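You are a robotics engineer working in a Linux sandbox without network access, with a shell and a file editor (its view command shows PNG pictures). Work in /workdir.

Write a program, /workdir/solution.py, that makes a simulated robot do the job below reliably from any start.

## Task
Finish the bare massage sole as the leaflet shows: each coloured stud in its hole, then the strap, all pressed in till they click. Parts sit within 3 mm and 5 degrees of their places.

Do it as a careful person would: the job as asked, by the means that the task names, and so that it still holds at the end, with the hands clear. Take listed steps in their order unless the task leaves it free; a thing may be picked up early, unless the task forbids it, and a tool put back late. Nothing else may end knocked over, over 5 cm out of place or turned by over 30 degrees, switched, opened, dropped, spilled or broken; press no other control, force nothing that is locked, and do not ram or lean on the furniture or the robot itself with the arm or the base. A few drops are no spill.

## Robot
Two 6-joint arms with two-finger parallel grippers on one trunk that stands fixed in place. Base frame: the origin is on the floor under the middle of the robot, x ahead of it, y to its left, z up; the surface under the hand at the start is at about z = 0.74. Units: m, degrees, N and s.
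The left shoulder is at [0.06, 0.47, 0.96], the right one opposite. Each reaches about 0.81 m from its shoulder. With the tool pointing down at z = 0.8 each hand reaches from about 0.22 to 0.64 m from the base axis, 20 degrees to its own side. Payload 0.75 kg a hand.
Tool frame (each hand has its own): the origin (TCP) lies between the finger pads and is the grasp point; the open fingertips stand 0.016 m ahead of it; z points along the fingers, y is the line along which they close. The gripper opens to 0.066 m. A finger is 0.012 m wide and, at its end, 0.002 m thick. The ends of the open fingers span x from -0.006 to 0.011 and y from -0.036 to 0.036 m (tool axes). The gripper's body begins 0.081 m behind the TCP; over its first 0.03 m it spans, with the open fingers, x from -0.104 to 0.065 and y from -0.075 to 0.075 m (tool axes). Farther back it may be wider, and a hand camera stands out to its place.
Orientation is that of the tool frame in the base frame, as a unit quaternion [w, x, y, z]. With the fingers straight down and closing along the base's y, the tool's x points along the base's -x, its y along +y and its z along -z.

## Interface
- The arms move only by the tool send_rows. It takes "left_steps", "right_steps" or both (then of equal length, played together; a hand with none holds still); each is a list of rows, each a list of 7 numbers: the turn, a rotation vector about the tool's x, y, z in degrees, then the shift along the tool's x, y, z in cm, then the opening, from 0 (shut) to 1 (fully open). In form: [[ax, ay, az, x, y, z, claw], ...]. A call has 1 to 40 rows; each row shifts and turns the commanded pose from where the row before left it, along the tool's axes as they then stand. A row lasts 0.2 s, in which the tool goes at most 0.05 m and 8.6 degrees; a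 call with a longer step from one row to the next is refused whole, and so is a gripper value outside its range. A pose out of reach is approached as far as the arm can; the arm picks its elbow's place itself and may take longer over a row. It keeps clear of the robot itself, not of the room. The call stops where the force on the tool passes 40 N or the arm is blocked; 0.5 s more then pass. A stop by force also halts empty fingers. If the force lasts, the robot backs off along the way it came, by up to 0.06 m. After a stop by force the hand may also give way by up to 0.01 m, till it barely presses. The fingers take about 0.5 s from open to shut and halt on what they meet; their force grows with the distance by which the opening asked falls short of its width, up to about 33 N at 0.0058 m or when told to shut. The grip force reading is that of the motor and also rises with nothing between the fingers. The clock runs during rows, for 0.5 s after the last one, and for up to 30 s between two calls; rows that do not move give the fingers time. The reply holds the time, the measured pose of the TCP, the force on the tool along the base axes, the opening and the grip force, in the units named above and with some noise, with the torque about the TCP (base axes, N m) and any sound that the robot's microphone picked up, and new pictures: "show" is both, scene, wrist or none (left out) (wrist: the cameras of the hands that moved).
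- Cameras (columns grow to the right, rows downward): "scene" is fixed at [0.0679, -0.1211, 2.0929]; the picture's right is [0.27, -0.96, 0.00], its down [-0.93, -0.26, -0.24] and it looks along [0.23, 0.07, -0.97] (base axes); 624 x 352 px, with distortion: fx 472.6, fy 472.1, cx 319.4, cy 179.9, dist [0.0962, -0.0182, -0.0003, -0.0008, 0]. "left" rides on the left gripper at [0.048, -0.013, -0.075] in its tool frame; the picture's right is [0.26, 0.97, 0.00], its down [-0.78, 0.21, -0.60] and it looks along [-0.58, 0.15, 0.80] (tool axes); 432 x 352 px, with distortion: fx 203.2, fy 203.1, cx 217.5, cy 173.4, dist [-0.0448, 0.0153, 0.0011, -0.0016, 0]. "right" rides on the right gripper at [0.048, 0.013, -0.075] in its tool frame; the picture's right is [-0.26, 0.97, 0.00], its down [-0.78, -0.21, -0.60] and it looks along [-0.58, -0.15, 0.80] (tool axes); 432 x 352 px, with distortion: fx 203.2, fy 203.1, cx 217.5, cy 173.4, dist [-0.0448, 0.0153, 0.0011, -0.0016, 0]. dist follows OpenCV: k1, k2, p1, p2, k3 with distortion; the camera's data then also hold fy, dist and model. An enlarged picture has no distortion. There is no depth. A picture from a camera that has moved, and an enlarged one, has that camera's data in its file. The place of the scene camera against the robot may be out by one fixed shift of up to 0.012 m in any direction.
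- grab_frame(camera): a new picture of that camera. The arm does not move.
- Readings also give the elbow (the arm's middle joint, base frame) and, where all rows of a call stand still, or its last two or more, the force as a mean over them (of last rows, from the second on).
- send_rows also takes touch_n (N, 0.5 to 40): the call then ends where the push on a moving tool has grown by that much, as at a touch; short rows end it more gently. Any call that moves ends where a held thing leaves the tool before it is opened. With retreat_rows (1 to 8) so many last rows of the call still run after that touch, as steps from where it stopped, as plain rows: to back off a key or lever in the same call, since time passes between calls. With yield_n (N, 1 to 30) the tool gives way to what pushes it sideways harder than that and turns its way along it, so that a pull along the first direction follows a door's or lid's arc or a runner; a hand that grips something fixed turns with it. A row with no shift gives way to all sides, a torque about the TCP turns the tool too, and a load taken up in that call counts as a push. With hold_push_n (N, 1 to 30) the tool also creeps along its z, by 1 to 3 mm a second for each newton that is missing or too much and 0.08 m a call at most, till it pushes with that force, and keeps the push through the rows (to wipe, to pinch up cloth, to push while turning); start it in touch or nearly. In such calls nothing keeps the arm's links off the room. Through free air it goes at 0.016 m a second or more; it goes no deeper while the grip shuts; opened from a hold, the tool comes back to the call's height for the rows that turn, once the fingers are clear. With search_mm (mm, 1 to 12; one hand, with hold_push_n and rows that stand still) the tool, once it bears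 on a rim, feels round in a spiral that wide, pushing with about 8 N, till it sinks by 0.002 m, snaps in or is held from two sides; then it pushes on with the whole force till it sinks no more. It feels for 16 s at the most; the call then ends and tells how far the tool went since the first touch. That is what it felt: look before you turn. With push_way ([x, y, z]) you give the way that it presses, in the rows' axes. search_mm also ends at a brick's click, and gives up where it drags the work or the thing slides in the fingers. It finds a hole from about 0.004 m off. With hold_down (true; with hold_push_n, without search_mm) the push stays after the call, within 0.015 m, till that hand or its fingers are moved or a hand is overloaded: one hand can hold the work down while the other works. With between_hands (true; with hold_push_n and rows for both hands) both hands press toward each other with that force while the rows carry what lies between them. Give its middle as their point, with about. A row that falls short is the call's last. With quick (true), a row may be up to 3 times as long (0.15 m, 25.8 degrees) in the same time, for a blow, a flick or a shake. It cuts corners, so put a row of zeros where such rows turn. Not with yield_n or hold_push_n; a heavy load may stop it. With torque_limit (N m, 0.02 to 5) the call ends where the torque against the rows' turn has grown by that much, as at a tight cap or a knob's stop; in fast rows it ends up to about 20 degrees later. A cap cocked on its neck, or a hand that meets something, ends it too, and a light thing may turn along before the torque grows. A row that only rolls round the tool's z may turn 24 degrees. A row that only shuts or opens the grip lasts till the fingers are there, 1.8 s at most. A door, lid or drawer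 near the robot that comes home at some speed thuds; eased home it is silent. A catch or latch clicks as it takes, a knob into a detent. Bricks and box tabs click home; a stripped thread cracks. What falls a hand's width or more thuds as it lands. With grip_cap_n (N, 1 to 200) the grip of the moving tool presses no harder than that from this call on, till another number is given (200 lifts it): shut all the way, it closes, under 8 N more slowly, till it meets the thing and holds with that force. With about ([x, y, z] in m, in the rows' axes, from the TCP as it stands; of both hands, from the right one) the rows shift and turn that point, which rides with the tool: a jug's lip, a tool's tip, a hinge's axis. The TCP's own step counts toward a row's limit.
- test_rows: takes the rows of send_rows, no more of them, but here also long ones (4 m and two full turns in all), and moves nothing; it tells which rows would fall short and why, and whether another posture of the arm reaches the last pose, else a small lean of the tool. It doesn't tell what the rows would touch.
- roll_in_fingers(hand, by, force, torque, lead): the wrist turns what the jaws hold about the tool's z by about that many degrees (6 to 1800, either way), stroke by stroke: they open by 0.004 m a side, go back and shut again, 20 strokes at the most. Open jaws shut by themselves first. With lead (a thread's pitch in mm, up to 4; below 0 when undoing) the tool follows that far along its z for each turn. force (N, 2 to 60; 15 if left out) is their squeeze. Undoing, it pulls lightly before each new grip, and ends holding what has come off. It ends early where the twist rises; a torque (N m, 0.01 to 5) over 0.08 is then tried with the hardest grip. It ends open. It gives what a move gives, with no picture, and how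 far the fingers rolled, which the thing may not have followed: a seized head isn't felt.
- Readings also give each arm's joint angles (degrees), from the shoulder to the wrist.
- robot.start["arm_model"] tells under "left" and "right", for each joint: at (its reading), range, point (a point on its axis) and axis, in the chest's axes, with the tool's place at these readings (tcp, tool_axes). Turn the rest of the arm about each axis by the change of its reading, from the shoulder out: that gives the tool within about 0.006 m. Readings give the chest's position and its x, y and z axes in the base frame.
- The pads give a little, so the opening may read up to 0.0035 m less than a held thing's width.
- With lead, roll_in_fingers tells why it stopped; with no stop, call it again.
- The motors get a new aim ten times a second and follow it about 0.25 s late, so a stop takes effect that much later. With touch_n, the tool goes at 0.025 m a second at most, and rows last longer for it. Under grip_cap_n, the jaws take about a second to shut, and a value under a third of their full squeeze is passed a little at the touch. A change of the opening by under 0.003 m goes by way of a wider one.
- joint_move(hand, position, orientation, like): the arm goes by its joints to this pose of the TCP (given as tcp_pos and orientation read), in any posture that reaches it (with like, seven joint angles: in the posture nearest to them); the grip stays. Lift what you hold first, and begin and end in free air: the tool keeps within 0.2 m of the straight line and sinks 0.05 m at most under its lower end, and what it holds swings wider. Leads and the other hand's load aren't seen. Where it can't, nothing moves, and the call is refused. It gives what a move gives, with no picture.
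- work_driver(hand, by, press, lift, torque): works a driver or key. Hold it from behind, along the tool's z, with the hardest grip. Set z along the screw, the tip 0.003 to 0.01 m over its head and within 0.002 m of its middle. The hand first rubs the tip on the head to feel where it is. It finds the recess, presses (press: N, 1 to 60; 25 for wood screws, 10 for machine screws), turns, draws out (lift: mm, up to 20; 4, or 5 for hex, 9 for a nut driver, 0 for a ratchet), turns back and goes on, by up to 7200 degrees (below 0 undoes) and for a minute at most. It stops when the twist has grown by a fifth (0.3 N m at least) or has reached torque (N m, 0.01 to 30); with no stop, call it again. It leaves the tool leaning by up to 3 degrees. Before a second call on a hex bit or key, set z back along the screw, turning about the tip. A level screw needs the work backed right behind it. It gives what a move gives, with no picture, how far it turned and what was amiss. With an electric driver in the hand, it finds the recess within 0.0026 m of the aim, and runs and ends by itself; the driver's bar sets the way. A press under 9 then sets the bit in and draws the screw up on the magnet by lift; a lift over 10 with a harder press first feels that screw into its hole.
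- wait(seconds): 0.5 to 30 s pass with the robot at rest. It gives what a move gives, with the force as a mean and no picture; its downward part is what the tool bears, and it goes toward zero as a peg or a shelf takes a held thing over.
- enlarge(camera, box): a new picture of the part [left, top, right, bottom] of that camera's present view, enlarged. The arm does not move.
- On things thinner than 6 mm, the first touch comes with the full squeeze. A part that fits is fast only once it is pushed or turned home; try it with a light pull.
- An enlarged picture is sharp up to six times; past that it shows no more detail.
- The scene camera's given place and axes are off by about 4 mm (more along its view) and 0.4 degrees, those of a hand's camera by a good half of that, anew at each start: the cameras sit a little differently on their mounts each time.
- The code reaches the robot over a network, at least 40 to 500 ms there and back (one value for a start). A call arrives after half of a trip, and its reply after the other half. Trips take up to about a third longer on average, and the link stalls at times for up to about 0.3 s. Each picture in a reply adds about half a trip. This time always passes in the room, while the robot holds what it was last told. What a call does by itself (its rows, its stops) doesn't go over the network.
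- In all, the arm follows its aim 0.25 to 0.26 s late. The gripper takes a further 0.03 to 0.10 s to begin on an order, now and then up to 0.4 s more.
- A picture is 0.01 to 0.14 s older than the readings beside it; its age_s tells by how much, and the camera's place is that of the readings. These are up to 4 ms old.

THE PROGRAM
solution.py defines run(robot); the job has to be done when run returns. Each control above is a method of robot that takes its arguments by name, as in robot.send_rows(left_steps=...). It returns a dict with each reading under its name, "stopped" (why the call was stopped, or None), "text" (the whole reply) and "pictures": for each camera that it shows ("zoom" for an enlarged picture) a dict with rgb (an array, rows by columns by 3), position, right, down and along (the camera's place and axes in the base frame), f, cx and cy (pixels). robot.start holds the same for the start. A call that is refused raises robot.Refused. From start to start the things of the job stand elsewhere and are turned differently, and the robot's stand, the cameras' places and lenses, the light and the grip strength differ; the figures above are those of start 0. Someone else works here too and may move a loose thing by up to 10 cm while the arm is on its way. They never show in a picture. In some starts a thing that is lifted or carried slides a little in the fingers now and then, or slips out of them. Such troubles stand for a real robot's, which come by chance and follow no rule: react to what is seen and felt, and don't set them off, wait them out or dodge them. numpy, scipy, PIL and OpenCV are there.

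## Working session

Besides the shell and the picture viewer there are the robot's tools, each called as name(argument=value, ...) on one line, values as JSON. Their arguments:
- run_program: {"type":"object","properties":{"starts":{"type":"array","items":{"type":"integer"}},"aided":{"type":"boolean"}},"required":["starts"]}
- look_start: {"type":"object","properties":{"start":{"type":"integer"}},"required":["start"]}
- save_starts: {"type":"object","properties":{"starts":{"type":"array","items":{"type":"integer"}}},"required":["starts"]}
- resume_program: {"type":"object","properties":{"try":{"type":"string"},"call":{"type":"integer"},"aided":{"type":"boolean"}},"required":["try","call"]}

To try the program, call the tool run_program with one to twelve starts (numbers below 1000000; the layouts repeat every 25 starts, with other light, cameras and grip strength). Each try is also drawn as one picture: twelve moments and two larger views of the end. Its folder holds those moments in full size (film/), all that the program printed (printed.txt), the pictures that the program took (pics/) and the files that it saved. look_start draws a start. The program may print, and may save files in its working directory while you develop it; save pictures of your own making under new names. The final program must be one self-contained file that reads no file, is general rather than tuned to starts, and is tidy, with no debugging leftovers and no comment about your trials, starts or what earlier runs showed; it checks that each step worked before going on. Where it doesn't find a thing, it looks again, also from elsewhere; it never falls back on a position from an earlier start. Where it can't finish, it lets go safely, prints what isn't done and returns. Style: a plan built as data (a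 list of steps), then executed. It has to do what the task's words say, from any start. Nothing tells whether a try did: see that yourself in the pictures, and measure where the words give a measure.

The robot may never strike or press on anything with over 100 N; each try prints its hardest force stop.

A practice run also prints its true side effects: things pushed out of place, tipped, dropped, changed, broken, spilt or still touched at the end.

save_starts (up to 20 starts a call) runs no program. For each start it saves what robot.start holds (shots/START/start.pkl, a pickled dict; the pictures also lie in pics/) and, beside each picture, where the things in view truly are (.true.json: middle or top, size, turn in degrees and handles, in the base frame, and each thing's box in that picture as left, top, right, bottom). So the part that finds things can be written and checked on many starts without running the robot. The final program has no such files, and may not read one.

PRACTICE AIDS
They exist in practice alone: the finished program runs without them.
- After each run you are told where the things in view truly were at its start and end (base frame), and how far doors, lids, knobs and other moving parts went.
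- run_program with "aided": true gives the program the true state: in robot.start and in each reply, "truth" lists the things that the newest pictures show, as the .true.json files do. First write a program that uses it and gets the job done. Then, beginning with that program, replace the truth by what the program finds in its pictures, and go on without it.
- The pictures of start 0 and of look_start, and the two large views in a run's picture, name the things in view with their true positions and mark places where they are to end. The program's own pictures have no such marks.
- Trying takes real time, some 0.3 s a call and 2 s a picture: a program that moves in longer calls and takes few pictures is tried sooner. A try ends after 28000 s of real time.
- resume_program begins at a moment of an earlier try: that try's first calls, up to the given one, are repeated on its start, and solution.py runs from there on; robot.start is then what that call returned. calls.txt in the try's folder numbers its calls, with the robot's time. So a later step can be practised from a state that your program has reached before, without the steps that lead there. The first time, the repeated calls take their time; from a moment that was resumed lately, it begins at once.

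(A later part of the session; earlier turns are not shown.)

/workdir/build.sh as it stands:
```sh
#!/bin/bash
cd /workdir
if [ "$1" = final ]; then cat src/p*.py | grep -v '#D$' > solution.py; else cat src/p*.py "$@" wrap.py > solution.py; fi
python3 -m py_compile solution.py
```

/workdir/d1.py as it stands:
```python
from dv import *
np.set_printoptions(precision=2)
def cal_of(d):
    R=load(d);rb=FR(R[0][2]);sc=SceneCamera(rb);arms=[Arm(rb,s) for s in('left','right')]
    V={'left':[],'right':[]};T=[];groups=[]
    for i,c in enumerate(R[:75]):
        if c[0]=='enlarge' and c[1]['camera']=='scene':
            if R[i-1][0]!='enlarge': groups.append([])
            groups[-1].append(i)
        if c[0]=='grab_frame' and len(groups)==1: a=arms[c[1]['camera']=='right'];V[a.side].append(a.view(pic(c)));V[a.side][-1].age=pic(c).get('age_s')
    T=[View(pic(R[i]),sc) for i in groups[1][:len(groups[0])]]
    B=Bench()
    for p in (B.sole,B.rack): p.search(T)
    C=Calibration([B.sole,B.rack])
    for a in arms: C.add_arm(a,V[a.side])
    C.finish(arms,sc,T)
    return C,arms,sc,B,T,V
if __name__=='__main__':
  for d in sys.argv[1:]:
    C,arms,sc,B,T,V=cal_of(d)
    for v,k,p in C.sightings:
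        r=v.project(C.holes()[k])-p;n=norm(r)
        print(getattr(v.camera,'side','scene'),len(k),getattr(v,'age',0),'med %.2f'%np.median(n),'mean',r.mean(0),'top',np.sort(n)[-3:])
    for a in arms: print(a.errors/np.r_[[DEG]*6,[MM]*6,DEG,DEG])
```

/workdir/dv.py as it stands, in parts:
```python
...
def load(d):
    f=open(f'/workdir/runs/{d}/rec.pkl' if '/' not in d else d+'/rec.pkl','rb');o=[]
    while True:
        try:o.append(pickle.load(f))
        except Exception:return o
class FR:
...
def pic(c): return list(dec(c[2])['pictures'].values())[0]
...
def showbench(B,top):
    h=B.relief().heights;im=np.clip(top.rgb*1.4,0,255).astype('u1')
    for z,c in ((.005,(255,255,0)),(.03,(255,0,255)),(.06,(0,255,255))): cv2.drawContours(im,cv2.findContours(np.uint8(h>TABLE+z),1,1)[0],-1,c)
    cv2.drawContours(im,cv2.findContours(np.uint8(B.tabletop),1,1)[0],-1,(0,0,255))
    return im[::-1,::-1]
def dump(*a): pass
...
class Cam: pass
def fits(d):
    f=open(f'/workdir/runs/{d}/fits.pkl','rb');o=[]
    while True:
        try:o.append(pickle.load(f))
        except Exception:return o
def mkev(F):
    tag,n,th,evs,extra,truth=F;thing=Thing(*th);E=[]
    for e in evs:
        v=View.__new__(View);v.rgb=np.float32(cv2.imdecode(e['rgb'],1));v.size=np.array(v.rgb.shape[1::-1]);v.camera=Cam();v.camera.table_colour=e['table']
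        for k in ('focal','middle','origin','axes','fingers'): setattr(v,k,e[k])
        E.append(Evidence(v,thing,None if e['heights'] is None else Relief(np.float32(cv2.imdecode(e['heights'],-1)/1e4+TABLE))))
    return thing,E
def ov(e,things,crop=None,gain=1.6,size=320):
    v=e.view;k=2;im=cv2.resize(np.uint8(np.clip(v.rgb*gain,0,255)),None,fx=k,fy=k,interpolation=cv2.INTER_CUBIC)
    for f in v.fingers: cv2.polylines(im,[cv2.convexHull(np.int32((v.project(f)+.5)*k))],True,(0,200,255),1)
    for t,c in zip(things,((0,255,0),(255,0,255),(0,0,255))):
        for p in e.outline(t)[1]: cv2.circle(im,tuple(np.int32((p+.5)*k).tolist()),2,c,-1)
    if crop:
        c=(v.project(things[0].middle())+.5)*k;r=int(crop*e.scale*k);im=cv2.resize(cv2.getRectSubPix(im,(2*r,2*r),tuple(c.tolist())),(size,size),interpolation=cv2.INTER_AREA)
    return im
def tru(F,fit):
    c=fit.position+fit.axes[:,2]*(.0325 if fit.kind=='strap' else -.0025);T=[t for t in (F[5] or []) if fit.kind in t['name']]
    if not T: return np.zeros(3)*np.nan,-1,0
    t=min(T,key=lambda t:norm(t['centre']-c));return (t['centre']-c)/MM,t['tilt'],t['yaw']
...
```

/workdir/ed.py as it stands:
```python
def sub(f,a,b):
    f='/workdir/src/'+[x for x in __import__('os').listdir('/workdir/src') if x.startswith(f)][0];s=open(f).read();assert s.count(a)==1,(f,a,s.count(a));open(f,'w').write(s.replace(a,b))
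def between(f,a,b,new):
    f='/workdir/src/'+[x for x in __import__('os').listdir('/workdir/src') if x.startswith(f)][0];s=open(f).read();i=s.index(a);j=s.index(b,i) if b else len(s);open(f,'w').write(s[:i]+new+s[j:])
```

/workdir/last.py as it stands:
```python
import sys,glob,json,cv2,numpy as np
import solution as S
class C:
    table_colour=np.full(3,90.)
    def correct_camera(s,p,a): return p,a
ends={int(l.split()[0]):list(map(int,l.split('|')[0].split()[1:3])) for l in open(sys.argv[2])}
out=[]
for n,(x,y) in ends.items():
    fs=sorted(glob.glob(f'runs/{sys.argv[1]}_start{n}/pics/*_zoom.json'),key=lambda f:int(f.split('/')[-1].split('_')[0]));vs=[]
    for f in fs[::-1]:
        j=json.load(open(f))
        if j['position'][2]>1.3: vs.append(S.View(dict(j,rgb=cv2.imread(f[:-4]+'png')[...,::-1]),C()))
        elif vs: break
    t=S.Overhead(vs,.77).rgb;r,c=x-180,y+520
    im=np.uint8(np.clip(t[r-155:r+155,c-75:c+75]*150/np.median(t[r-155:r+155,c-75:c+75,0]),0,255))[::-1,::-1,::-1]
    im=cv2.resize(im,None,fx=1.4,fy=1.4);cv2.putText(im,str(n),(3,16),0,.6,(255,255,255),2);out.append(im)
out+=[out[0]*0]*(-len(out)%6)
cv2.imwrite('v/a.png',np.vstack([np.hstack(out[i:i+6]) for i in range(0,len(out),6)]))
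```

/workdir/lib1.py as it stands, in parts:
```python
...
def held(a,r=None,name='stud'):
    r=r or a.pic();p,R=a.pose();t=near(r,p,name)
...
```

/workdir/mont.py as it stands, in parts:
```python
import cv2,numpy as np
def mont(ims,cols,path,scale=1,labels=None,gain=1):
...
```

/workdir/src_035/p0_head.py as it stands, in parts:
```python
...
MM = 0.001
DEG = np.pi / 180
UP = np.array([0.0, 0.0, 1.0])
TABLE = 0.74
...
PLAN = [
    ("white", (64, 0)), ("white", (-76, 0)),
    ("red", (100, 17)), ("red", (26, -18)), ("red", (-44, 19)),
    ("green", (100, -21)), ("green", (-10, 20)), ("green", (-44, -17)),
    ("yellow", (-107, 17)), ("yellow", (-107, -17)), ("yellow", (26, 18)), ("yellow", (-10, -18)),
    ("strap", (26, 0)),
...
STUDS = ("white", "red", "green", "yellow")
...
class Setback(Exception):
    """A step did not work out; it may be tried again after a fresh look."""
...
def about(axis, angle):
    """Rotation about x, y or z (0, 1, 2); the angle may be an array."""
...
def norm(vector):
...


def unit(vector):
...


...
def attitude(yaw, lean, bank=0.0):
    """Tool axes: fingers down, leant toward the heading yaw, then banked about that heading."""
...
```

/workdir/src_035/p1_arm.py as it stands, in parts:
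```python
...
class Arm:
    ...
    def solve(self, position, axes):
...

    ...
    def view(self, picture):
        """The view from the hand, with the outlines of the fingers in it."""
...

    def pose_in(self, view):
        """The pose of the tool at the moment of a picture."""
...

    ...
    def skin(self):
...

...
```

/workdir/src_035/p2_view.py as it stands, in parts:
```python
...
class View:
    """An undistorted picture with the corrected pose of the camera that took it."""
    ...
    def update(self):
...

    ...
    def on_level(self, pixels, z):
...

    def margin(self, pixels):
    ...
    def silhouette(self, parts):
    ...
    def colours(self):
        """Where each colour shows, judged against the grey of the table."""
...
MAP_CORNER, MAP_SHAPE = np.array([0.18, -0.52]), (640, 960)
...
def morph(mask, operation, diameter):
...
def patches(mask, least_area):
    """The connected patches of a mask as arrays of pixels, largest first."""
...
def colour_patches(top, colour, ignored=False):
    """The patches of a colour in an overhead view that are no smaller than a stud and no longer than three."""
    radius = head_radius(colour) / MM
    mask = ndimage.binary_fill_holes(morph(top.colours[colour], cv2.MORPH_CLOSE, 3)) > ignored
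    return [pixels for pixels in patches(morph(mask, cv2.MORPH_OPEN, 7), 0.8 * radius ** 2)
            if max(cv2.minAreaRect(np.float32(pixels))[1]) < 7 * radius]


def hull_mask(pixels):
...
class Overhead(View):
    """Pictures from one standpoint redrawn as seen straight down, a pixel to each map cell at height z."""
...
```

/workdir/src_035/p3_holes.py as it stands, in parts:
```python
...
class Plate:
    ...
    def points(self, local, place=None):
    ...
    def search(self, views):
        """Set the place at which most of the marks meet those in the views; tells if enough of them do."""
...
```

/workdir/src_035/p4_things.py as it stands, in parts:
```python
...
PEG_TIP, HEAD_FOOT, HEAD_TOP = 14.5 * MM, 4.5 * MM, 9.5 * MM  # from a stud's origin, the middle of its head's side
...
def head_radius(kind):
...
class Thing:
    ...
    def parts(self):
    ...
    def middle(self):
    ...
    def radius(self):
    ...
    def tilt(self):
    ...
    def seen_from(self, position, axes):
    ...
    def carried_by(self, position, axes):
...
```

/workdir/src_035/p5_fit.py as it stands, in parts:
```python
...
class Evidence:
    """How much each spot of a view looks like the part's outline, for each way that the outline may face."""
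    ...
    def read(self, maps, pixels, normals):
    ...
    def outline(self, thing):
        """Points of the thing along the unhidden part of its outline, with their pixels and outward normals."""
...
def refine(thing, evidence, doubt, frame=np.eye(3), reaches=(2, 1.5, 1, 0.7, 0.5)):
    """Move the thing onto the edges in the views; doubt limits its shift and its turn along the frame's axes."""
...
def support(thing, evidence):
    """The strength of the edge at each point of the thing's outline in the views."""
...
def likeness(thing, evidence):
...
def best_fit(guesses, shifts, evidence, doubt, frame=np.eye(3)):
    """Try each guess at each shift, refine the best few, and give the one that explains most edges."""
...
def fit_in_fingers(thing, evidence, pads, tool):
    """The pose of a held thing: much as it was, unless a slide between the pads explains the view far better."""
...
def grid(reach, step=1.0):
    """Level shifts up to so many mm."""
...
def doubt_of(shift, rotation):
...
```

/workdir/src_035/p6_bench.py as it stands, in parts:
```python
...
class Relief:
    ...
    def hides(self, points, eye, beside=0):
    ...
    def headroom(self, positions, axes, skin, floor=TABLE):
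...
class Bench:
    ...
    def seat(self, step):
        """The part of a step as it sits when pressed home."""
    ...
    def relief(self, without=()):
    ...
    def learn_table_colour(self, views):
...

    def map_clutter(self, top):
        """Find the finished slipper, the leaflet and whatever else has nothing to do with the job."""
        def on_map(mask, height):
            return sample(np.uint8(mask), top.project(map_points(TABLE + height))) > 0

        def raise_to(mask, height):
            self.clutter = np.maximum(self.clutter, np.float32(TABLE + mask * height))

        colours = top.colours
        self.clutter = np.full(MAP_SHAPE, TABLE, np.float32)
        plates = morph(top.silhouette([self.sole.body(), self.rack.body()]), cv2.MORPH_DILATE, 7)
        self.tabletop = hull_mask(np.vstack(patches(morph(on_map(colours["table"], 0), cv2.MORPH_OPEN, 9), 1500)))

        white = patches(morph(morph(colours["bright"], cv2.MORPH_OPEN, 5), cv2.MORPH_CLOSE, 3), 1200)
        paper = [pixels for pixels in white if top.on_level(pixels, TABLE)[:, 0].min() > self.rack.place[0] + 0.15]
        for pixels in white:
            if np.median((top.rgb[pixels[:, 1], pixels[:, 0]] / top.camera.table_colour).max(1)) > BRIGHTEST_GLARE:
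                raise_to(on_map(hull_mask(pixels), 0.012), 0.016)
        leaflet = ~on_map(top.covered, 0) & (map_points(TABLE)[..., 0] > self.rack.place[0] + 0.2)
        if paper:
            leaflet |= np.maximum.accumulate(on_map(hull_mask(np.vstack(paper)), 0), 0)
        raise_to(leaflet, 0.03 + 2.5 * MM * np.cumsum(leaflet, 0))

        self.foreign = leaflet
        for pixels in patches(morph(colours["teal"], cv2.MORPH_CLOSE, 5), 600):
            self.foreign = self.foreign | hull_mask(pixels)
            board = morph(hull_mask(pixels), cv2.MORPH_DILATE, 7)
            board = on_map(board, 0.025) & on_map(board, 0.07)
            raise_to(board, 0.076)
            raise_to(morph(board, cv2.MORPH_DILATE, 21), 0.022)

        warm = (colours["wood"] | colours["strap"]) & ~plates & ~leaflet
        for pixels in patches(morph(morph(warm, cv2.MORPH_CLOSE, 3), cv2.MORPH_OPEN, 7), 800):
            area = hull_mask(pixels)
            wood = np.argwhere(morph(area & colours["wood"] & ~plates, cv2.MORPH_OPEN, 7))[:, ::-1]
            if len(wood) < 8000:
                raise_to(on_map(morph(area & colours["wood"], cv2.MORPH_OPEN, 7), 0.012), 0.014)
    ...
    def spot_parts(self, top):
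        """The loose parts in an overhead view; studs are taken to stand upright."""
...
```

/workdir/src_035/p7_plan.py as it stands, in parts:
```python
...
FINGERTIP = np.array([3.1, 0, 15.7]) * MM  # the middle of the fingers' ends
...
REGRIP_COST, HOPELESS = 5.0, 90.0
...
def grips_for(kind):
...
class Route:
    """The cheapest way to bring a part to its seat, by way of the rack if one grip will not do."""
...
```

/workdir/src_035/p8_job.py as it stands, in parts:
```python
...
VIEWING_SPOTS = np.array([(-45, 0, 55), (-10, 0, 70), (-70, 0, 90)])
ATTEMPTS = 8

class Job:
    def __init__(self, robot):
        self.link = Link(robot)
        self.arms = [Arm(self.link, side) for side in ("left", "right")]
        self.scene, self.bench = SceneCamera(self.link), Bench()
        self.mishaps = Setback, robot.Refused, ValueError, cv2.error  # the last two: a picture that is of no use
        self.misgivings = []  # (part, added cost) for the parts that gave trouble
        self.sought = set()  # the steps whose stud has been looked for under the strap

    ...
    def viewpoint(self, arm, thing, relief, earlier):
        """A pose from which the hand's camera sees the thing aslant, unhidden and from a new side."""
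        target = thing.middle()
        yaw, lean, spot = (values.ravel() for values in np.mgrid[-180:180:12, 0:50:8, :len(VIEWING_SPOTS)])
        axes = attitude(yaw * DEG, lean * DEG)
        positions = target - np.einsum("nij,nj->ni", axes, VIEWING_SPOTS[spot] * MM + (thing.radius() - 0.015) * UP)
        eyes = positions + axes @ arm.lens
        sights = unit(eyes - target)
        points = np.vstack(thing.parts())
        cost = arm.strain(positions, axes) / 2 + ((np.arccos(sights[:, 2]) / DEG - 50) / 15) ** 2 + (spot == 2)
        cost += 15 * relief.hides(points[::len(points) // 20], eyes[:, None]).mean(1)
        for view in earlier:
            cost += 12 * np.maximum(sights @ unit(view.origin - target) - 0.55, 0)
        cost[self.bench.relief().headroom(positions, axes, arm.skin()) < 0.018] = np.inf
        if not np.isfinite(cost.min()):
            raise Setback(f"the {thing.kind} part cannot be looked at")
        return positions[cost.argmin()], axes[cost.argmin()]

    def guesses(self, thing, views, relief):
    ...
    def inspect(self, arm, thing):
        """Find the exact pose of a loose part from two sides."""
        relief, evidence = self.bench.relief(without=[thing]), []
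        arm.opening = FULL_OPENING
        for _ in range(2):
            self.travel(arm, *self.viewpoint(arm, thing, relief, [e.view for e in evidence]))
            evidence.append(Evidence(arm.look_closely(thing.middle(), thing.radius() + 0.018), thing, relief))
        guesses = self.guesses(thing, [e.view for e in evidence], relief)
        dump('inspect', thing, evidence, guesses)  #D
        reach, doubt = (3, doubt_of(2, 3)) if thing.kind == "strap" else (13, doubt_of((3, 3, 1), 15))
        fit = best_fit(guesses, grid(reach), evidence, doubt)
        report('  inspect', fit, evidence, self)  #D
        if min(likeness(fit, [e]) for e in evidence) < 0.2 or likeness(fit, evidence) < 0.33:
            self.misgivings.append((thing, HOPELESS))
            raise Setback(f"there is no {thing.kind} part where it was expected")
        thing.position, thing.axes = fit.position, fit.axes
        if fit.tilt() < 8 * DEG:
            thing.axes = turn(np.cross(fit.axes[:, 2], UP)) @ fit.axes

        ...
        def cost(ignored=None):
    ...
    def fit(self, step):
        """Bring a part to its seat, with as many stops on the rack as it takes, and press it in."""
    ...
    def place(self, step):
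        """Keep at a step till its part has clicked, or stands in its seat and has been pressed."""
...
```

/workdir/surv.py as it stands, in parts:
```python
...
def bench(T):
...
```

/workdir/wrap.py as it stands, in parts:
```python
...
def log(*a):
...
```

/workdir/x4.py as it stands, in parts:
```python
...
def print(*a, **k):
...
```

View /workdir/v/a.png

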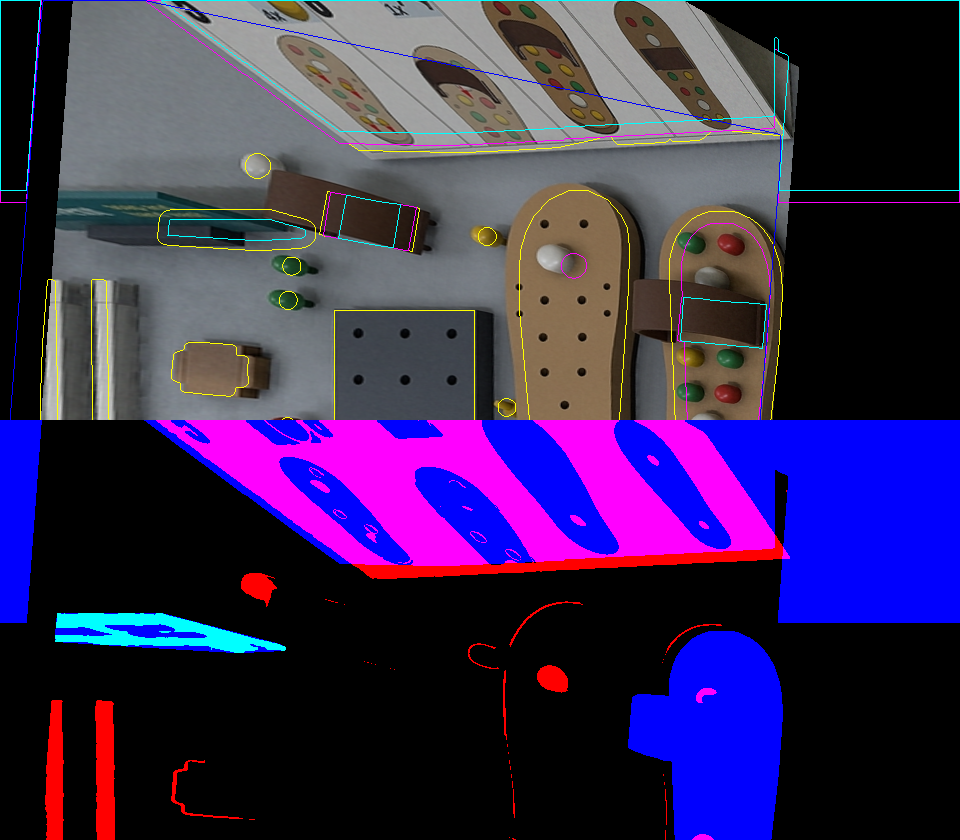

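```bash
cd /workdir && cat > /tmp/b.py <<'E'
import sys;sys.path.insert(0,'/workdir')
from dv import *
from multiprocessing import Pool
cv2.setNumThreads(1)
def f(d):
    F=fits(d);o=[]
    for a,b in zip(F,F[1:]+[None]):
        if a[0]!='inspect' or a[2][0]=='strap': continue
        th,E=mkev(a)
        if b and b[0]=='hover' and b[1]-a[1]<5 and b[2][0]==a[2][0]: fit=refine(Thing(*b[2]),E,doubt_of(1,5),reaches=(.7,.5))
        else: fit=best_fit([Thing(*g) for g in a[4]],grid(13),E,doubt_of((3,3,1),15))
        S=[support(fit,[e]) for e in E];own=[]
        for e in E:
            m=(e.view.silhouette(fit.parts()[1:])>0)&~e.fingers;own.append(e.view.colours[fit.kind][m].mean() if m.any() else 0)
            e.relief=None
        N=[len(e.outline(fit)[0]) for e in E]
        o.append((d,a[1],fit.kind,[s.sum() for s in S],[len(s) for s in S],N,norm(tru(a,fit)[0]),own))
    return o
ds=[d.split('/')[1] for p in ('030','034','036') for d in sorted(glob.glob(f'runs/{p}_*'))]
with Pool(2) as p: pickle.dump(sum(p.map(f,ds,1),[]),open('/tmp/insp.pkl','wb'))
E
time python3 /tmp/b.py; cat > /tmp/c.py <<'E'
import pickle,numpy as np
np.set_printoptions(precision=2,suppress=True)
D=pickle.load(open('/tmp/insp.pkl','rb'));print(len(D))
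k=lambda r:sum(r[3])/(sum(r[5])+5)
for r in sorted(D,key=k)[:48]:
    if k(r)>.12: print(r[0][:3],r[0][-3:],r[1],r[2][:3],'full %.2f'%k(r),'like %.2f'%(sum(r[3])/(sum(r[4])+5)),r[4],r[5],'err %.0f'%r[6],np.array(r[7]))
E
python3 /tmp/c.py
```

```text
511
036 407 276 whi full 0.13 like 0.42 [29, 21] [88, 83] err 156 [0.82 0.5 ]
036 408 150 whi full 0.13 like 0.22 [46, 58] [84, 90] err 297 [0.   0.01]
036 408 132 whi full 0.14 like 0.22 [64, 48] [89, 86] err 358 [0.01 0.  ]
036 407 163 whi full 0.18 like 0.39 [40, 35] [85, 85] err 136 [0.   0.85]
036 407 195 whi full 0.18 like 0.51 [36, 23] [90, 85] err 146 [0.85 0.66]
036 407 252 whi full 0.18 like 0.49 [32, 28] [85, 85] err 157 [0.8  0.74]
036 413 538 yel full 0.20 like 0.69 [17, 17] [65, 67] err 2 [0.95 0.95]
034 305 455 gre full 0.45 like 0.53 [54, 55] [66, 64] err 7 [0.84 0.83]
036 411 417 gre full 0.47 like 0.56 [56, 55] [65, 68] err 6 [0.86 0.8 ]
034 307 95 whi full 0.47 like 0.47 [80, 81] [80, 81] err 9 [0.52 0.61]
036 403 369 gre full 0.48 like 0.57 [54, 55] [67, 65] err 3 [0.86 0.89]
036 408 440 gre full 0.48 like 0.57 [54, 55] [65, 65] err 3 [0.83 0.82]
034 319 350 gre full 0.48 like 0.58 [54, 54] [66, 66] err 4 [0.89 0.86]
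034 308 548 gre full 0.49 like 0.58 [56, 55] [65, 68] err 3 [0.88 0.86]
034 320 257 whi full 0.49 like 0.49 [84, 86] [84, 86] err 7 [0.63 0.44]
034 308 462 gre full 0.49 like 0.49 [66, 65] [66, 65] err 3 [0.73 0.68]
036 411 509 gre full 0.49 like 0.59 [54, 55] [65, 66] err 7 [0.9  0.77]
030 310 308 gre full 0.50 like 0.59 [54, 55] [66, 65] err 3 [0.89 0.88]
036 403 481 gre full 0.50 like 0.57 [66, 59] [71, 71] err 2 [0.76 0.75]
034 319 264 gre full 0.50 like 0.62 [57, 53] [67, 69] err 4 [1.   0.99]
034 307 321 gre full 0.50 like 0.61 [55, 55] [67, 68] err 5 [0.99 0.99]
034 317 86 whi full 0.51 like 0.54 [78, 84] [88, 84] err 5 [0.34 0.29]
034 317 453 gre full 0.51 like 0.62 [55, 54] [67, 67] err 5 [0.98 0.99]
034 308 305 gre full 0.51 like 0.51 [75, 66] [75, 66] err 3 [0.73 0.71]
034 318 918 yel full 0.51 like 0.51 [61, 72] [61, 72] err 8 [0.97 0.97]
030 301 464 gre full 0.52 like 0.63 [55, 56] [68, 68] err 6 [0.99 1.  ]
034 308 594 gre full 0.52 like 0.52 [67, 73] [67, 73] err 3 [0.78 0.83]
034 319 462 yel full 0.53 like 0.59 [74, 55] [74, 70] err 4 [0.9  0.87]
034 320 782 yel full 0.53 like 0.60 [65, 58] [73, 67] err 6 [0.83 0.81]
036 411 369 gre full 0.53 like 0.53 [71, 71] [71, 71] err 7 [0.77 0.86]
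real	1m53.062s
user	3m39.655s
sys	0m0.994s
```

```bash
cd /workdir && cat > /tmp/d.py <<'E'
import cv2,numpy as np,glob,re
np.set_printoptions(precision=2,suppress=True,linewidth=200)
L=lambda n:np.float32(cv2.imread(glob.glob(f'runs/035_start411/pics/{n:03d}_*.png')[0])[...,::-1])
t=np.median(L(101)[40:150,150:400].reshape(-1,3),0);print(t,np.median(L(96)[20:80,100:300].reshape(-1,3),0),np.median(L(111)[20:80,200:300].reshape(-1,3),0))
for n,(x,y) in {126:(215,190),165:(225,150),199:(215,180),213:(210,210)}.items():
    h=cv2.cvtColor(cv2.GaussianBlur(L(n),(0,0),2)/t,cv2.COLOR_RGB2HSV)
    print(n,*[h[y+d,x] for d in (-110,-70,-40,0,40,70)])
for k in ('white','red','green','yellow','strap'):
    v=[float(re.search(r'like \[(.*?)\]',l)[1]) for p in ('029','030','034','036') for f in glob.glob(f'runs/{p}_*/log.txt') for l in open(f) if f' grip {k}' in l]
    print(k,len(v),np.sort(v)[:14],np.median(v))
E
python3 /tmp/d.py
```

```text
[101. 112. 120.] [81. 91. 97.] [ 91. 102. 110.]
126 [31.91  0.48  0.83] [33.97  0.2   0.87] [35.57  0.16  0.95] [37.68  0.1   0.9 ] [44.16  0.17  0.63] [42.91  0.15  0.88]
165 [31.66  0.48  0.95] [33.32  0.2   0.8 ] [36.07  0.14  0.88] [39.73  0.1   0.81] [42.76  0.16  0.59] [45.14  0.2   0.51]
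199 [32.04  0.49  0.74] [34.79  0.19  0.84] [36.23  0.16  0.89] [39.07  0.09  0.9 ] [42.03  0.14  0.66] [41.57  0.16  0.76]
213 [31.53  0.48  0.92] [32.82  0.21  0.85] [35.84  0.15  0.92] [36.06  0.09  0.83] [42.89  0.14  0.62] [44.16  0.16  0.65]
white 107 [0.14 0.25 0.37 0.37 0.37 0.42 0.43 0.47 0.47 0.47 0.49 0.49 0.49 0.49] 0.65
red 142 [0.48 0.5  0.52 0.54 0.55 0.56 0.56 0.56 0.56 0.58 0.58 0.58 0.58 0.58] 0.66
green 164 [0.29 0.3  0.36 0.38 0.38 0.38 0.38 0.38 0.39 0.41 0.41 0.41 0.42 0.42] 0.585
yellow 179 [0.44 0.48 0.51 0.52 0.52 0.53 0.53 0.54 0.55 0.55 0.55 0.56 0.56 0.56] 0.65
strap 55 [0.51 0.55 0.55 0.56 0.57 0.58 0.6  0.61 0.61 0.61 0.61 0.61 0.62 0.62] 0.69
```

```bash
cd /workdir && cat > /tmp/d.py <<'E'
import sys;sys.path.insert(0,'/workdir')
from d1 import *
import dv,builtins
C,arms,sc,B,T,V=cal_of('036_start411')
for a in arms:
    for v in V[a.side]: v.update()
    B.learn_table_colour(V[a.side])
o=[]
for n in (126,165,199,213):
    f=glob.glob(f'runs/035_start411/pics/{n:03d}_*.png')[0];p={k:np.array(v) if isinstance(v,list) else v for k,v in json.load(open(f[:-3]+'json')).items()};p['rgb']=cv2.imread(f)[...,::-1].copy()
    side=[g.split('_')[-1][:-4] for k in (1,2) for g in glob.glob(f'runs/035_start411/pics/{n+k:03d}_*.png')][0];a=arms[side=='right']
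    a.reply=dict(a.reply);a.reply[side+'_width']=.0238;v=a.view(p);pos,ax=a.pose_in(v);lean=np.arccos(-ax[2,2])
    G=grips_for('white');i=np.argmin(abs(np.arange(-180,180,5)*DEG-lean));held=Thing('white',np.zeros(3)).seen_from(G.positions[i],G.axes[i]);th=held.carried_by(pos,ax);E=[Evidence(v,th)]
    fit=fit_in_fingers(th,E,pos+ax@(FINGERTIP-7*MM*UP),ax);print(n,side,lean/DEG,a.solve(pos,ax)/DEG,likeness(fit,E),fit.tilt()/DEG,(fit.position-th.position)@ax/MM,a.table_colour)
    o.append(cv2.resize(ov(E[0],[fit,th]),None,fx=.38,fy=.38,interpolation=cv2.INTER_AREA))
mont(o,4,'v/a.png')
E
python3 /tmp/d.py
```

```text
    search 16 of 16
    search 12 of 12
    kept/slid 0.67 0.68 [ 0.3  -0.2  -1.73] [-0.21  0.96  0.07]
126 left 24.475768090279903 [-50.2   58.74  46.26  -0.02  51.32   1.46] 0.6666906456392121 0.33874089580925487 [-0.28  0.01 -0.45] [ 92.57 102.5  108.89]
    kept/slid 0.05 0.59 [4.4  0.08 1.3 ] [  0.1  -24.04  -0.06]
165 left 35.53500413586548 [-50.03  50.13  63.97  -0.62  31.17   2.47] 0.5890163923663858 24.575158521870563 [4.4  0.08 1.3 ] [ 92.57 102.5  108.89]
    kept/slid 0.70 0.70 [ 0.58 -0.01 -0.42] [-0.22 -0.24  0.13]
199 left 23.54296739939236 [-49.98  58.83  46.43  -0.43  52.     2.23] 0.6955093449684223 1.1870021486859488 [ 0.44  0.03 -0.12] [ 92.57 102.5  108.89]
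    kept/slid 0.42 0.65 [-1.82 -0.08 -4.17] [  0.01 -10.62  -0.02]
213 left 24.72864484944383 [-50.    57.65  45.12  -0.61  53.31   2.06] 0.6495568525299369 10.352679190283977 [-1.82 -0.08 -4.17] [ 92.57 102.5  108.89]
```

View /workdir/v/a.png

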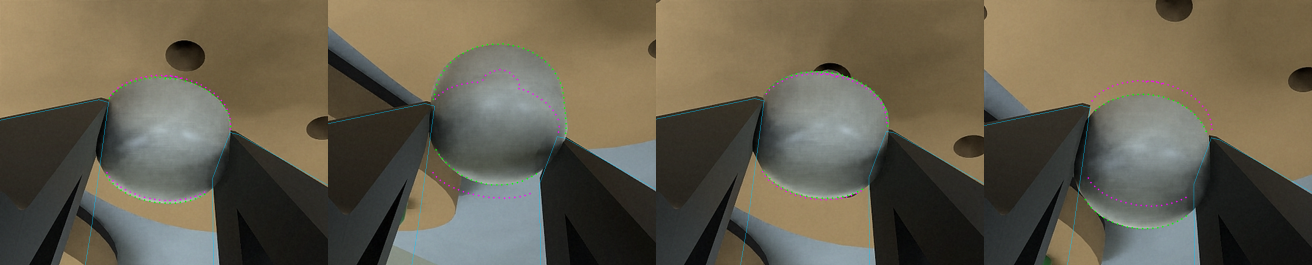

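```bash
cd /workdir && cat > /tmp/e.py <<'E'
from ed import *
sub('p2','''    mask = ndimage.binary_fill_holes(morph(top.colours[colour], cv2.MORPH_CLOSE, 3)) > ignored
''','''    others = np.any([top.colours[other] for other in STUDS if other not in (colour, "white")], 0)
    mask = ndimage.binary_fill_holes(morph(top.colours[colour], cv2.MORPH_CLOSE, 3)) > (others | ignored)
''')
sub('p6','''            board = on_map(board, 0.025) & on_map(board, 0.07)
''','''            board = on_map(board, 0.025) & on_map(board | ~top.covered, 0.07)
''')
sub('p6','''        paper = [pixels for pixels in white if top.on_level(pixels, TABLE)[:, 0].min() > self.rack.place[0] + 0.15]
''','''        shaded = patches(morph(morph(colours["white"], cv2.MORPH_CLOSE, 3), cv2.MORPH_OPEN, 31), 1200)
        paper = [pixels for pixels in white + shaded
                 if top.on_level(pixels, TABLE)[:, 0].min() > self.rack.place[0] + 0.15]
''')
sub('p8','''        yaw, lean, spot = (values.ravel() for values in np.mgrid[-180:180:12, 0:50:8, :len(VIEWING_SPOTS)])
        axes = attitude(yaw * DEG, lean * DEG)
''','''        yaw, lean, roll, spot = np.mgrid[-180:180:12, 0:50:8, -150:151:50, :len(VIEWING_SPOTS)].reshape(4, -1)
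        axes = attitude(yaw * DEG, lean * DEG) @ about(2, roll * DEG)
''')
sub('p8','''        cost += 15 * relief.hides(points[::len(points) // 20], eyes[:, None]).mean(1)
        for view in earlier:
            cost += 12 * np.maximum(sights @ unit(view.origin - target) - 0.55, 0)
        cost[self.bench.relief().headroom(positions, axes, arm.skin()) < 0.018] = np.inf
        if not np.isfinite(cost.min()):
            raise Setback(f"the {thing.kind} part cannot be looked at")
        return positions[cost.argmin()], axes[cost.argmin()]
''','''        hidden = relief.hides(points[::len(points) // 20], eyes[:, None]).mean(1)
        cost += 15 * hidden + 30 * hidden ** 2 + 3 * (roll != 0)
        for view in earlier + [view for point, view in self.vain_views if norm(point - target) < thing.radius()]:
            cost += 12 * np.maximum(sights @ unit(view.origin - target) - 0.55, 0)
        ranked = np.argsort(cost)[:np.isfinite(cost).sum()]
        safe = ranked[self.bench.relief().headroom(positions[ranked], axes[ranked], arm.skin()) > 0.018]
        if not len(safe):
            raise Setback(f"the {thing.kind} part cannot be looked at")
        log('    viewpoint', round(cost[safe[0]], 1), 'hidden', round(hidden[safe[0]], 2), 'roll', roll[safe[0]], 'lean', lean[safe[0]], 'slant', round(np.arccos(sights[safe[0], 2]) / DEG))  #D
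        return positions[safe[0]], axes[safe[0]]
''')
sub('p8','''        if min(likeness(fit, [e]) for e in evidence) < 0.2 or likeness(fit, evidence) < 0.33:
            self.misgivings.append((thing, HOPELESS))
''','''        too_little = support(fit, evidence).sum() * MM < 3.6 * head_radius(thing.kind)
        if too_little or min(likeness(fit, [e]) for e in evidence) < 0.2 or likeness(fit, evidence) < 0.33:
            self.misgivings.append((thing, HOPELESS))
            self.vain_views += [(thing.middle(), e.view) for e in evidence if likeness(fit, [e]) < 0.4]
''')
sub('p8','''        self.sought = set()''','''        self.vain_views = []  # (point, view) where a part was looked for and not made out
        self.sought = set()''')
sub('p8','ATTEMPTS = 8','ATTEMPTS = 10')
E
python3 -c "exec(open('/tmp/e.py').read())"; ./build.sh; cat > d9.py <<'E'
# offline: first full survey of every recorded run -> parts found, leaflet edge, viewpoints
from d7 import *
import dv,builtins
from multiprocessing import Pool
cv2.setNumThreads(1)
LOG=[]
dv.log=lambda *a:LOG.append(a)
def first(d):
    f=open(f'runs/{d}/rec.pkl','rb');R=[]
    for i in range(45):
        R.append(pickle.load(f))
        if R[-1][0]=='grab_frame': break
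    rb=FR(R[0][2]);rb.Refused=KeyError;J=Job(rb);T=[View(pic(c),J.scene) for c in R if c[0]=='enlarge'];B=J.bench
    B.rack.search(T);B.sole.search(T);B.learn_table_colour(T);top=Overhead(T,TABLE+PEG_TIP);B.map_clutter(top);B.loose=B.spot_parts(top)
    return J,B,top
def f(d):
    J,B,top=first(d);s=f'{d} '+''.join(str(sum(t.kind==k for t in B.loose)) for k in STUDS+('strap',))
    if 'v' in sys.argv:
      for t in B.loose:
        r=Route(t,B.seat(next(p for p in PLAN if p[0]==t.kind)),J.arms,B);rel=B.relief(without=[t]);E=[];LOG.clear()
        try:
            for _ in range(2):
                p,a=J.viewpoint(r.arm,t,rel,E);v=Cam();v.origin=p+a@r.arm.lens;E.append(v)
        except Setback: s+=' NOVIEW'
        if r.cost>30 or any(l[3]>.36 or l[5] for l in LOG): s+=f'\n    {t.kind} {(t.position/MM).round()[:2]} {r.arm.side[0]}{r.cost:.0f} '+' '.join(f'(c{l[1]} h{l[3]} r{l[5]} l{l[7]} s{l[9]})' for l in LOG)
    return s,cv2.resize(showbench(B,top)[:330],None,fx=.36,fy=.36,interpolation=cv2.INTER_AREA)
if __name__=='__main__':
    ds=[d.split('/')[1] for p in sys.argv[1].split(',') for d in sorted(glob.glob(f'runs/{p}*'))]
    with Pool(2) as p: O=p.map(f,ds,1)
    print('\n'.join(s for s,_ in O if '\n' in s or not s.endswith('23341')));mont([i for _,i in O],4,'v/a.png',labels=[d[-3:] for d in ds])
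E
time python3 d9.py 029,030,034,036 v
```

```text
029_start134 23341
    yellow [559.  30.] r11 (c0.7 h0.0 r0 l40 s62) (c5.5 h0.0 r-100 l32 s39)
029_start146 23341
    red [628.  34.] l8 (c0.7 h0.0 r0 l40 s62) (c5.6 h0.0 r100 l32 s39)
    yellow [558.  23.] l7 (c0.0 h0.0 r0 l16 s52) (c3.6 h0.0 r-50 l32 s46)
030_start306 23341
    yellow [624. 159.] l11 (c1.2 h0.0 r0 l8 s44) (c4.8 h0.0 r100 l32 s45)
030_start315 23341
    green [612.  82.] l13 (c1.6 h0.0 r0 l24 s60) (c4.8 h0.0 r-50 l32 s59)
034_start305 23341
    yellow [644. 136.] l9 (c0.1 h0.0 r0 l24 s46) (c4.1 h0.0 r100 l40 s51)
034_start307 23341
    white [650. 167.] l9 (c1.5 h0.0 r0 l24 s60) (c4.6 h0.0 r100 l32 s45)
034_start319 23341
    white [255. 128.] r2 (c0.1 h0.0 r0 l16 s52) (c5.0 h0.0 r50 l16 s33)
036_start404 23341
    yellow [492.  74.] r5 (c0.1 h0.0 r0 l32 s54) (c4.2 h0.0 r-100 l32 s46)
036_start407 23341
    white [653. 182.] l9 (c4.8 h0.0 r-100 l32 s39) (c4.8 h0.0 r100 l32 s45)
real	4m35.782s
user	7m51.252s
sys	0m56.886s
```

View /workdir/v/a.png

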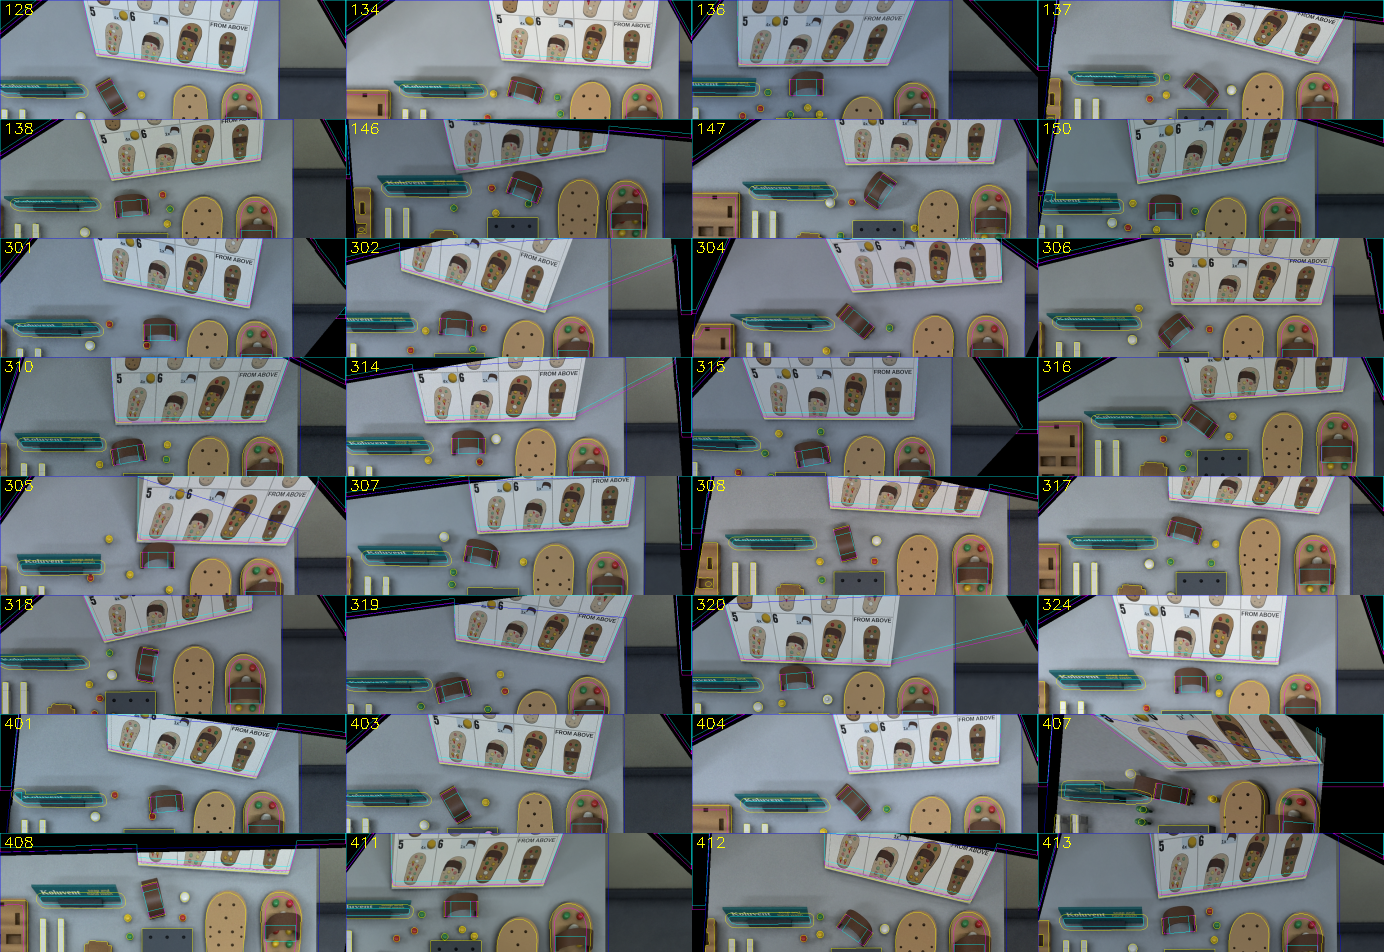

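```bash
cd /workdir && cat > /tmp/e.py <<'E'
from ed import *
s=open('src/p6_bench.py').read()
a=s.index('        shaded = patches(');b=s.index('        for pixels in white:')
s=s[:a]+s[b:]
old=s[s.index('        if paper:\n'):s.index('        raise_to(leaflet, 0.03')]
s=s.replace(old,'        leaflet |= np.maximum.accumulate(on_map(self.spot_leaflet(top, white), 0), 0)\n')
s=s.replace('''    def map_clutter(self, top):''','''    def spot_leaflet(self, top, white):
        """Where the leaflet shows in an overhead view: its white patches, its drawings and its shaded margin."""
        drawings = patches(morph(top.colours["wood"], cv2.MORPH_OPEN, 5), 1200)
        pieces = [pixels for found, beyond in ((white, 0.15), (drawings, 0.2)) for pixels in found
                  if top.on_level(pixels, TABLE)[:, 0].min() > self.rack.place[0] + beyond]
        if not pieces:
            return np.zeros(MAP_SHAPE, bool)
        sheet = hull_mask(np.vstack(pieces))
        sheet |= morph(top.colours["white"], cv2.MORPH_OPEN, 31) & morph(sheet, cv2.MORPH_DILATE, 41)
        return hull_mask(np.argwhere(sheet)[:, ::-1])

    def map_clutter(self, top):''')
open('src/p6_bench.py','w').write(s)
E
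python3 -c "exec(open('/tmp/e.py').read())"; ./build.sh; cat > /tmp/f.py <<'E'
import sys;sys.path.insert(0,'/workdir')
from d9 import *
def g(d):
    J,B,top=first(d);white=patches(morph(morph(top.colours["bright"], cv2.MORPH_OPEN, 5), cv2.MORPH_CLOSE, 3), 1200)
    new=B.spot_leaflet(top,white);only=B.spot_leaflet(top,[])
    old=hull_mask(np.vstack([p for p in white if top.on_level(p,TABLE)[:,0].min()>B.rack.place[0]+.15]))
    dist=lambda a,b:cv2.distanceTransform(np.uint8(~np.maximum.accumulate(b,0)),2,5)[a&(np.indices(a.shape)[0]<np.argwhere(a)[:,0].min()+90)].max()
    light=(top.rgb/top.camera.table_colour).max(2)[new&top.colours['pale']]
    return f"{d[-3:]}:{''.join(str(sum(t.kind==k for t in B.loose)) for k in STUDS+('strap',))} L{np.median(light):.2f} +{dist(new,old):.0f} -{min(dist(new,only),999):.0f}"
ds=[d.split('/')[1] for p in ('029','030','034','036') for d in sorted(glob.glob(f'runs/{p}*'))]
with Pool(2) as p: print(' | '.join(p.map(g,ds,1)))
E
python3 /tmp/f.py
```

```text
128:23341 L1.43 +3 -213 | 134:23341 L1.44 +2 -121 | 136:23341 L1.38 +5 -136 | 137:23341 L1.49 +3 -167 | 138:23341 L1.43 +1 -234 | 146:23341 L1.43 +13 -28 | 147:23341 L1.35 +2 -130 | 150:23341 L1.45 +4 -122 | 301:23341 L1.55 +1 -203 | 302:23341 L1.49 +1 -114 | 304:23341 L1.43 +1 -239 | 306:23341 L1.47 +1 -98 | 310:23341 L1.36 +4 -135 | 314:23341 L1.46 +1 -130 | 315:23341 L1.43 +1 -136 | 316:23341 L1.42 +8 -135 | 305:23341 L1.37 +5 -138 | 307:23341 L1.44 +2 -126 | 308:23341 L1.43 +1 -214 | 317:23341 L1.38 +2 -141 | 318:23341 L1.40 +1 -139 | 319:23341 L1.44 +1 -210 | 320:23341 L1.53 +1 -106 | 324:23341 L1.43 +1 -126 | 401:23341 L1.45 +1 -140 | 403:23341 L1.45 +4 -217 | 404:23341 L1.42 +2 -131 | 407:23341 L1.37 +4 -155 | 408:23341 L1.44 +1 -213 | 411:23341 L1.38 +5 -133 | 412:23341 L1.49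 +3 -81 | 413:23341 L1.39 +7 -117
```

```bash
cd /workdir && cp src_035/p6_bench.py src/p6_bench.py && cat > /tmp/e.py <<'E'
from ed import *
sub('p6','''            board = on_map(board, 0.025) & on_map(board, 0.07)
''','''            board = on_map(board, 0.025) & on_map(board | ~top.covered, 0.07)
''')
E
python3 -c "exec(open('/tmp/e.py').read())"; ./build.sh; python3 sumlog.py runs/036_start408 | sed -n 6,7p | cut -c1-300; sed -n '/^\[159\]   inspect/,/does not go in/p' runs/036_start408/log.txt | grep -v carry | cut -c1-150 | head -48
```

```text
132 whi T138 !!there is no white part where it was expect
141 whi T162 !!there is no white part where it was expect
[159]   inspect white [629.9 -68.8 755.2] tilt 1.1 az -100.7 like [0.62, 0.6] | true-fit [ 3.1 -0.2 -0.7] tilt 0 yaw -149.0
[159]   route 5.2 right lean 35 to True [ 428.1 -181.4  768.5] 0
[161]   hover white [629.6 -68.9 755.4] tilt 0.1 az -146.2 like [0.74] | true-fit [ 3.4 -0.1 -0.9] tilt 0 yaw -149.0
[161]     shift [-0.2 -0.1  0.2]
[161]       lower [-0.  -3.6 23. ] [-0.4  0.9 -0.5] [-23.0, -18.2, 5.2]
[162]       lower [ 1.6  1.6 11.9] [ 0.  -0.7  0.4] [2.0, 0.6, 4.7]
[163]       lower [1.8 1.4 6.5] [ 0.6 -0.5 -0. ] [-6.7, -4.1, 5.0]
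[164]       lower [-0.1 -0.8 -2.5] [-0.2  0.1 -0.1] [-24.5, -20.0, 6.1]
[165]     risen [-0.9  0.3 -1. ] [20.7, 15.6, -9.7]
[165]       lower [-0.9 -0.5 11.5] [-0.2  0.4 -0.3] [20.7, 15.6, -9.7]
[166]       lower [-1.1 -1.6  0.8] [-0.5  0.3  0.5] [-9.3, -6.1, 5.5]
[167]       lower [0.7 0.9 2.1] [ 0.5 -0.3 -0.3] [-4.4, -5.4, 5.8]
[168]       lower [1.  1.2 1.1] [ 0.1 -0.2  0.4] [-27.5, -18.7, 5.6]
[169]       lower [-1.7 -2.6 -5.1] [-0.4  0.7 -0.5] [-19.0, -14.4, 5.3]
[170]     closed [-5.3  0.  -3.1] w 0.0235 33.2
[170]     outlook [ 0.  0. 50.] 10
[172]     plate 11 of 11 least 7
[172]     shifted [-0.1 -0.5] res [0.1 0.1 0.1 0.2 0.3 0.1 0.3 0.2 0.5 0.5 0.6]
[174]     kept/slid 0.55 0.55 [ 1.   0.5 -2.8] [ 0.2  2.  -0.2]
[174]   grip white [ 426.9 -182.   802.1] tilt 1.1 az -111.4 like [0.55] | true-fit [ 3.1  1.  -0.6] tilt 3 yaw -91.0
[174]     moved in hand [-0.5  0.2 -0.4] [ 0.2 -0.9 -0.2] w 0.0237 32.9
[175]     plate 11 of 11 least 1
[175]     shifted [ 0.1 -0.2] res [0.3 0.2 0.1 0.4 0.1 0.2 0.4 0.5 0.7 0.8 0.8]
[175]     put lean 34
[175]       lower [-0.6 -0.2 21.5] [ 1.  -0.4  0.2] [3.0, 2.8, 5.0]
[176]       lower [ 0.9 -0.6  6.2] [ 0.3 -0.3 -0.4] [-10.3, -6.8, 5.1]
[177]       lower [-0.6 -1.4  0.1] [-0.2  0.3  0.1] [-12.5, -7.0, 6.9]
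[178]       lower [-0.8 -0.3 -0.5] [-0.4  0.1  0.2] [-1.1, -1.2, 5.4]
[179]     sunk [2.6 3.1 9.6] [-15.5, -10.6, 19.5]
[180]       TEXT the right tool went since the first touch: [0.0001, -0.0016, -0.0017]
[180]     felt [3.5 1.7 7.6] [6.0, 3.1, 15.7]
[182]     risen [ 0.5 -0.   0.8] [-6.5, -3.4, 4.0]
[182]     outlook [ 0.  0. 50.] 10
[184]     plate 11 of 13 least 7
[184]     shifted [-2.8 -0.8] res [0.  0.1 0.2 0.1 0.1 0.1 0.2 0.2 0.3 0.1 0. ]
[186]     kept/slid 0.47 0.53 [-0.4  0.5 -2.2] [-0.2 11.1  0.1]
[186]   grip white [ 426.2 -181.4  804. ] tilt 2.4 az -93.6 like [0.47] | true-fit [2.8 0.3 0.5] tilt 12 yaw -92.0
[186]     moved in hand [-0.6 -0.1 -0.6] [-0.  -2.6  0. ] w 0.0233 32.8
[187]     plate 11 of 11 least 1
[187]     shifted [ 0.3 -0.3] res [0.3 0.  0.2 0.4 0.4 0.3 0.2 0.1 0.4 0.5 0.5]
[187]     put lean 32
[187]       lower [ 0.8  1.3 22.9] [ 2.4 -0.2  0.3] [-3.4, -1.6, 5.3]
[188]       lower [1.9 1.8 7.2] [ 0.4 -0.2 -0. ] [-9.4, -3.8, 4.8]
[189]       lower [0.2 0.5 4.2] [-0.1 -0.3 -0.1] [3.9, 0.9, 4.8]
[190]       lower [-0.6 -0.   1. ] [-0.1 -0.1  0.2] [-9.2, -3.0, 5.5]
[191]     sunk [1.3 1.5 5.3] [-18.2, -10.8, 17.0]
[192]       TEXT the right tool went since the first touch: [-0.0003, -0.0006, 0.0001]
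[192]     felt [1.1 1.  5.1] [0.2, 0.4, 14.5]
```

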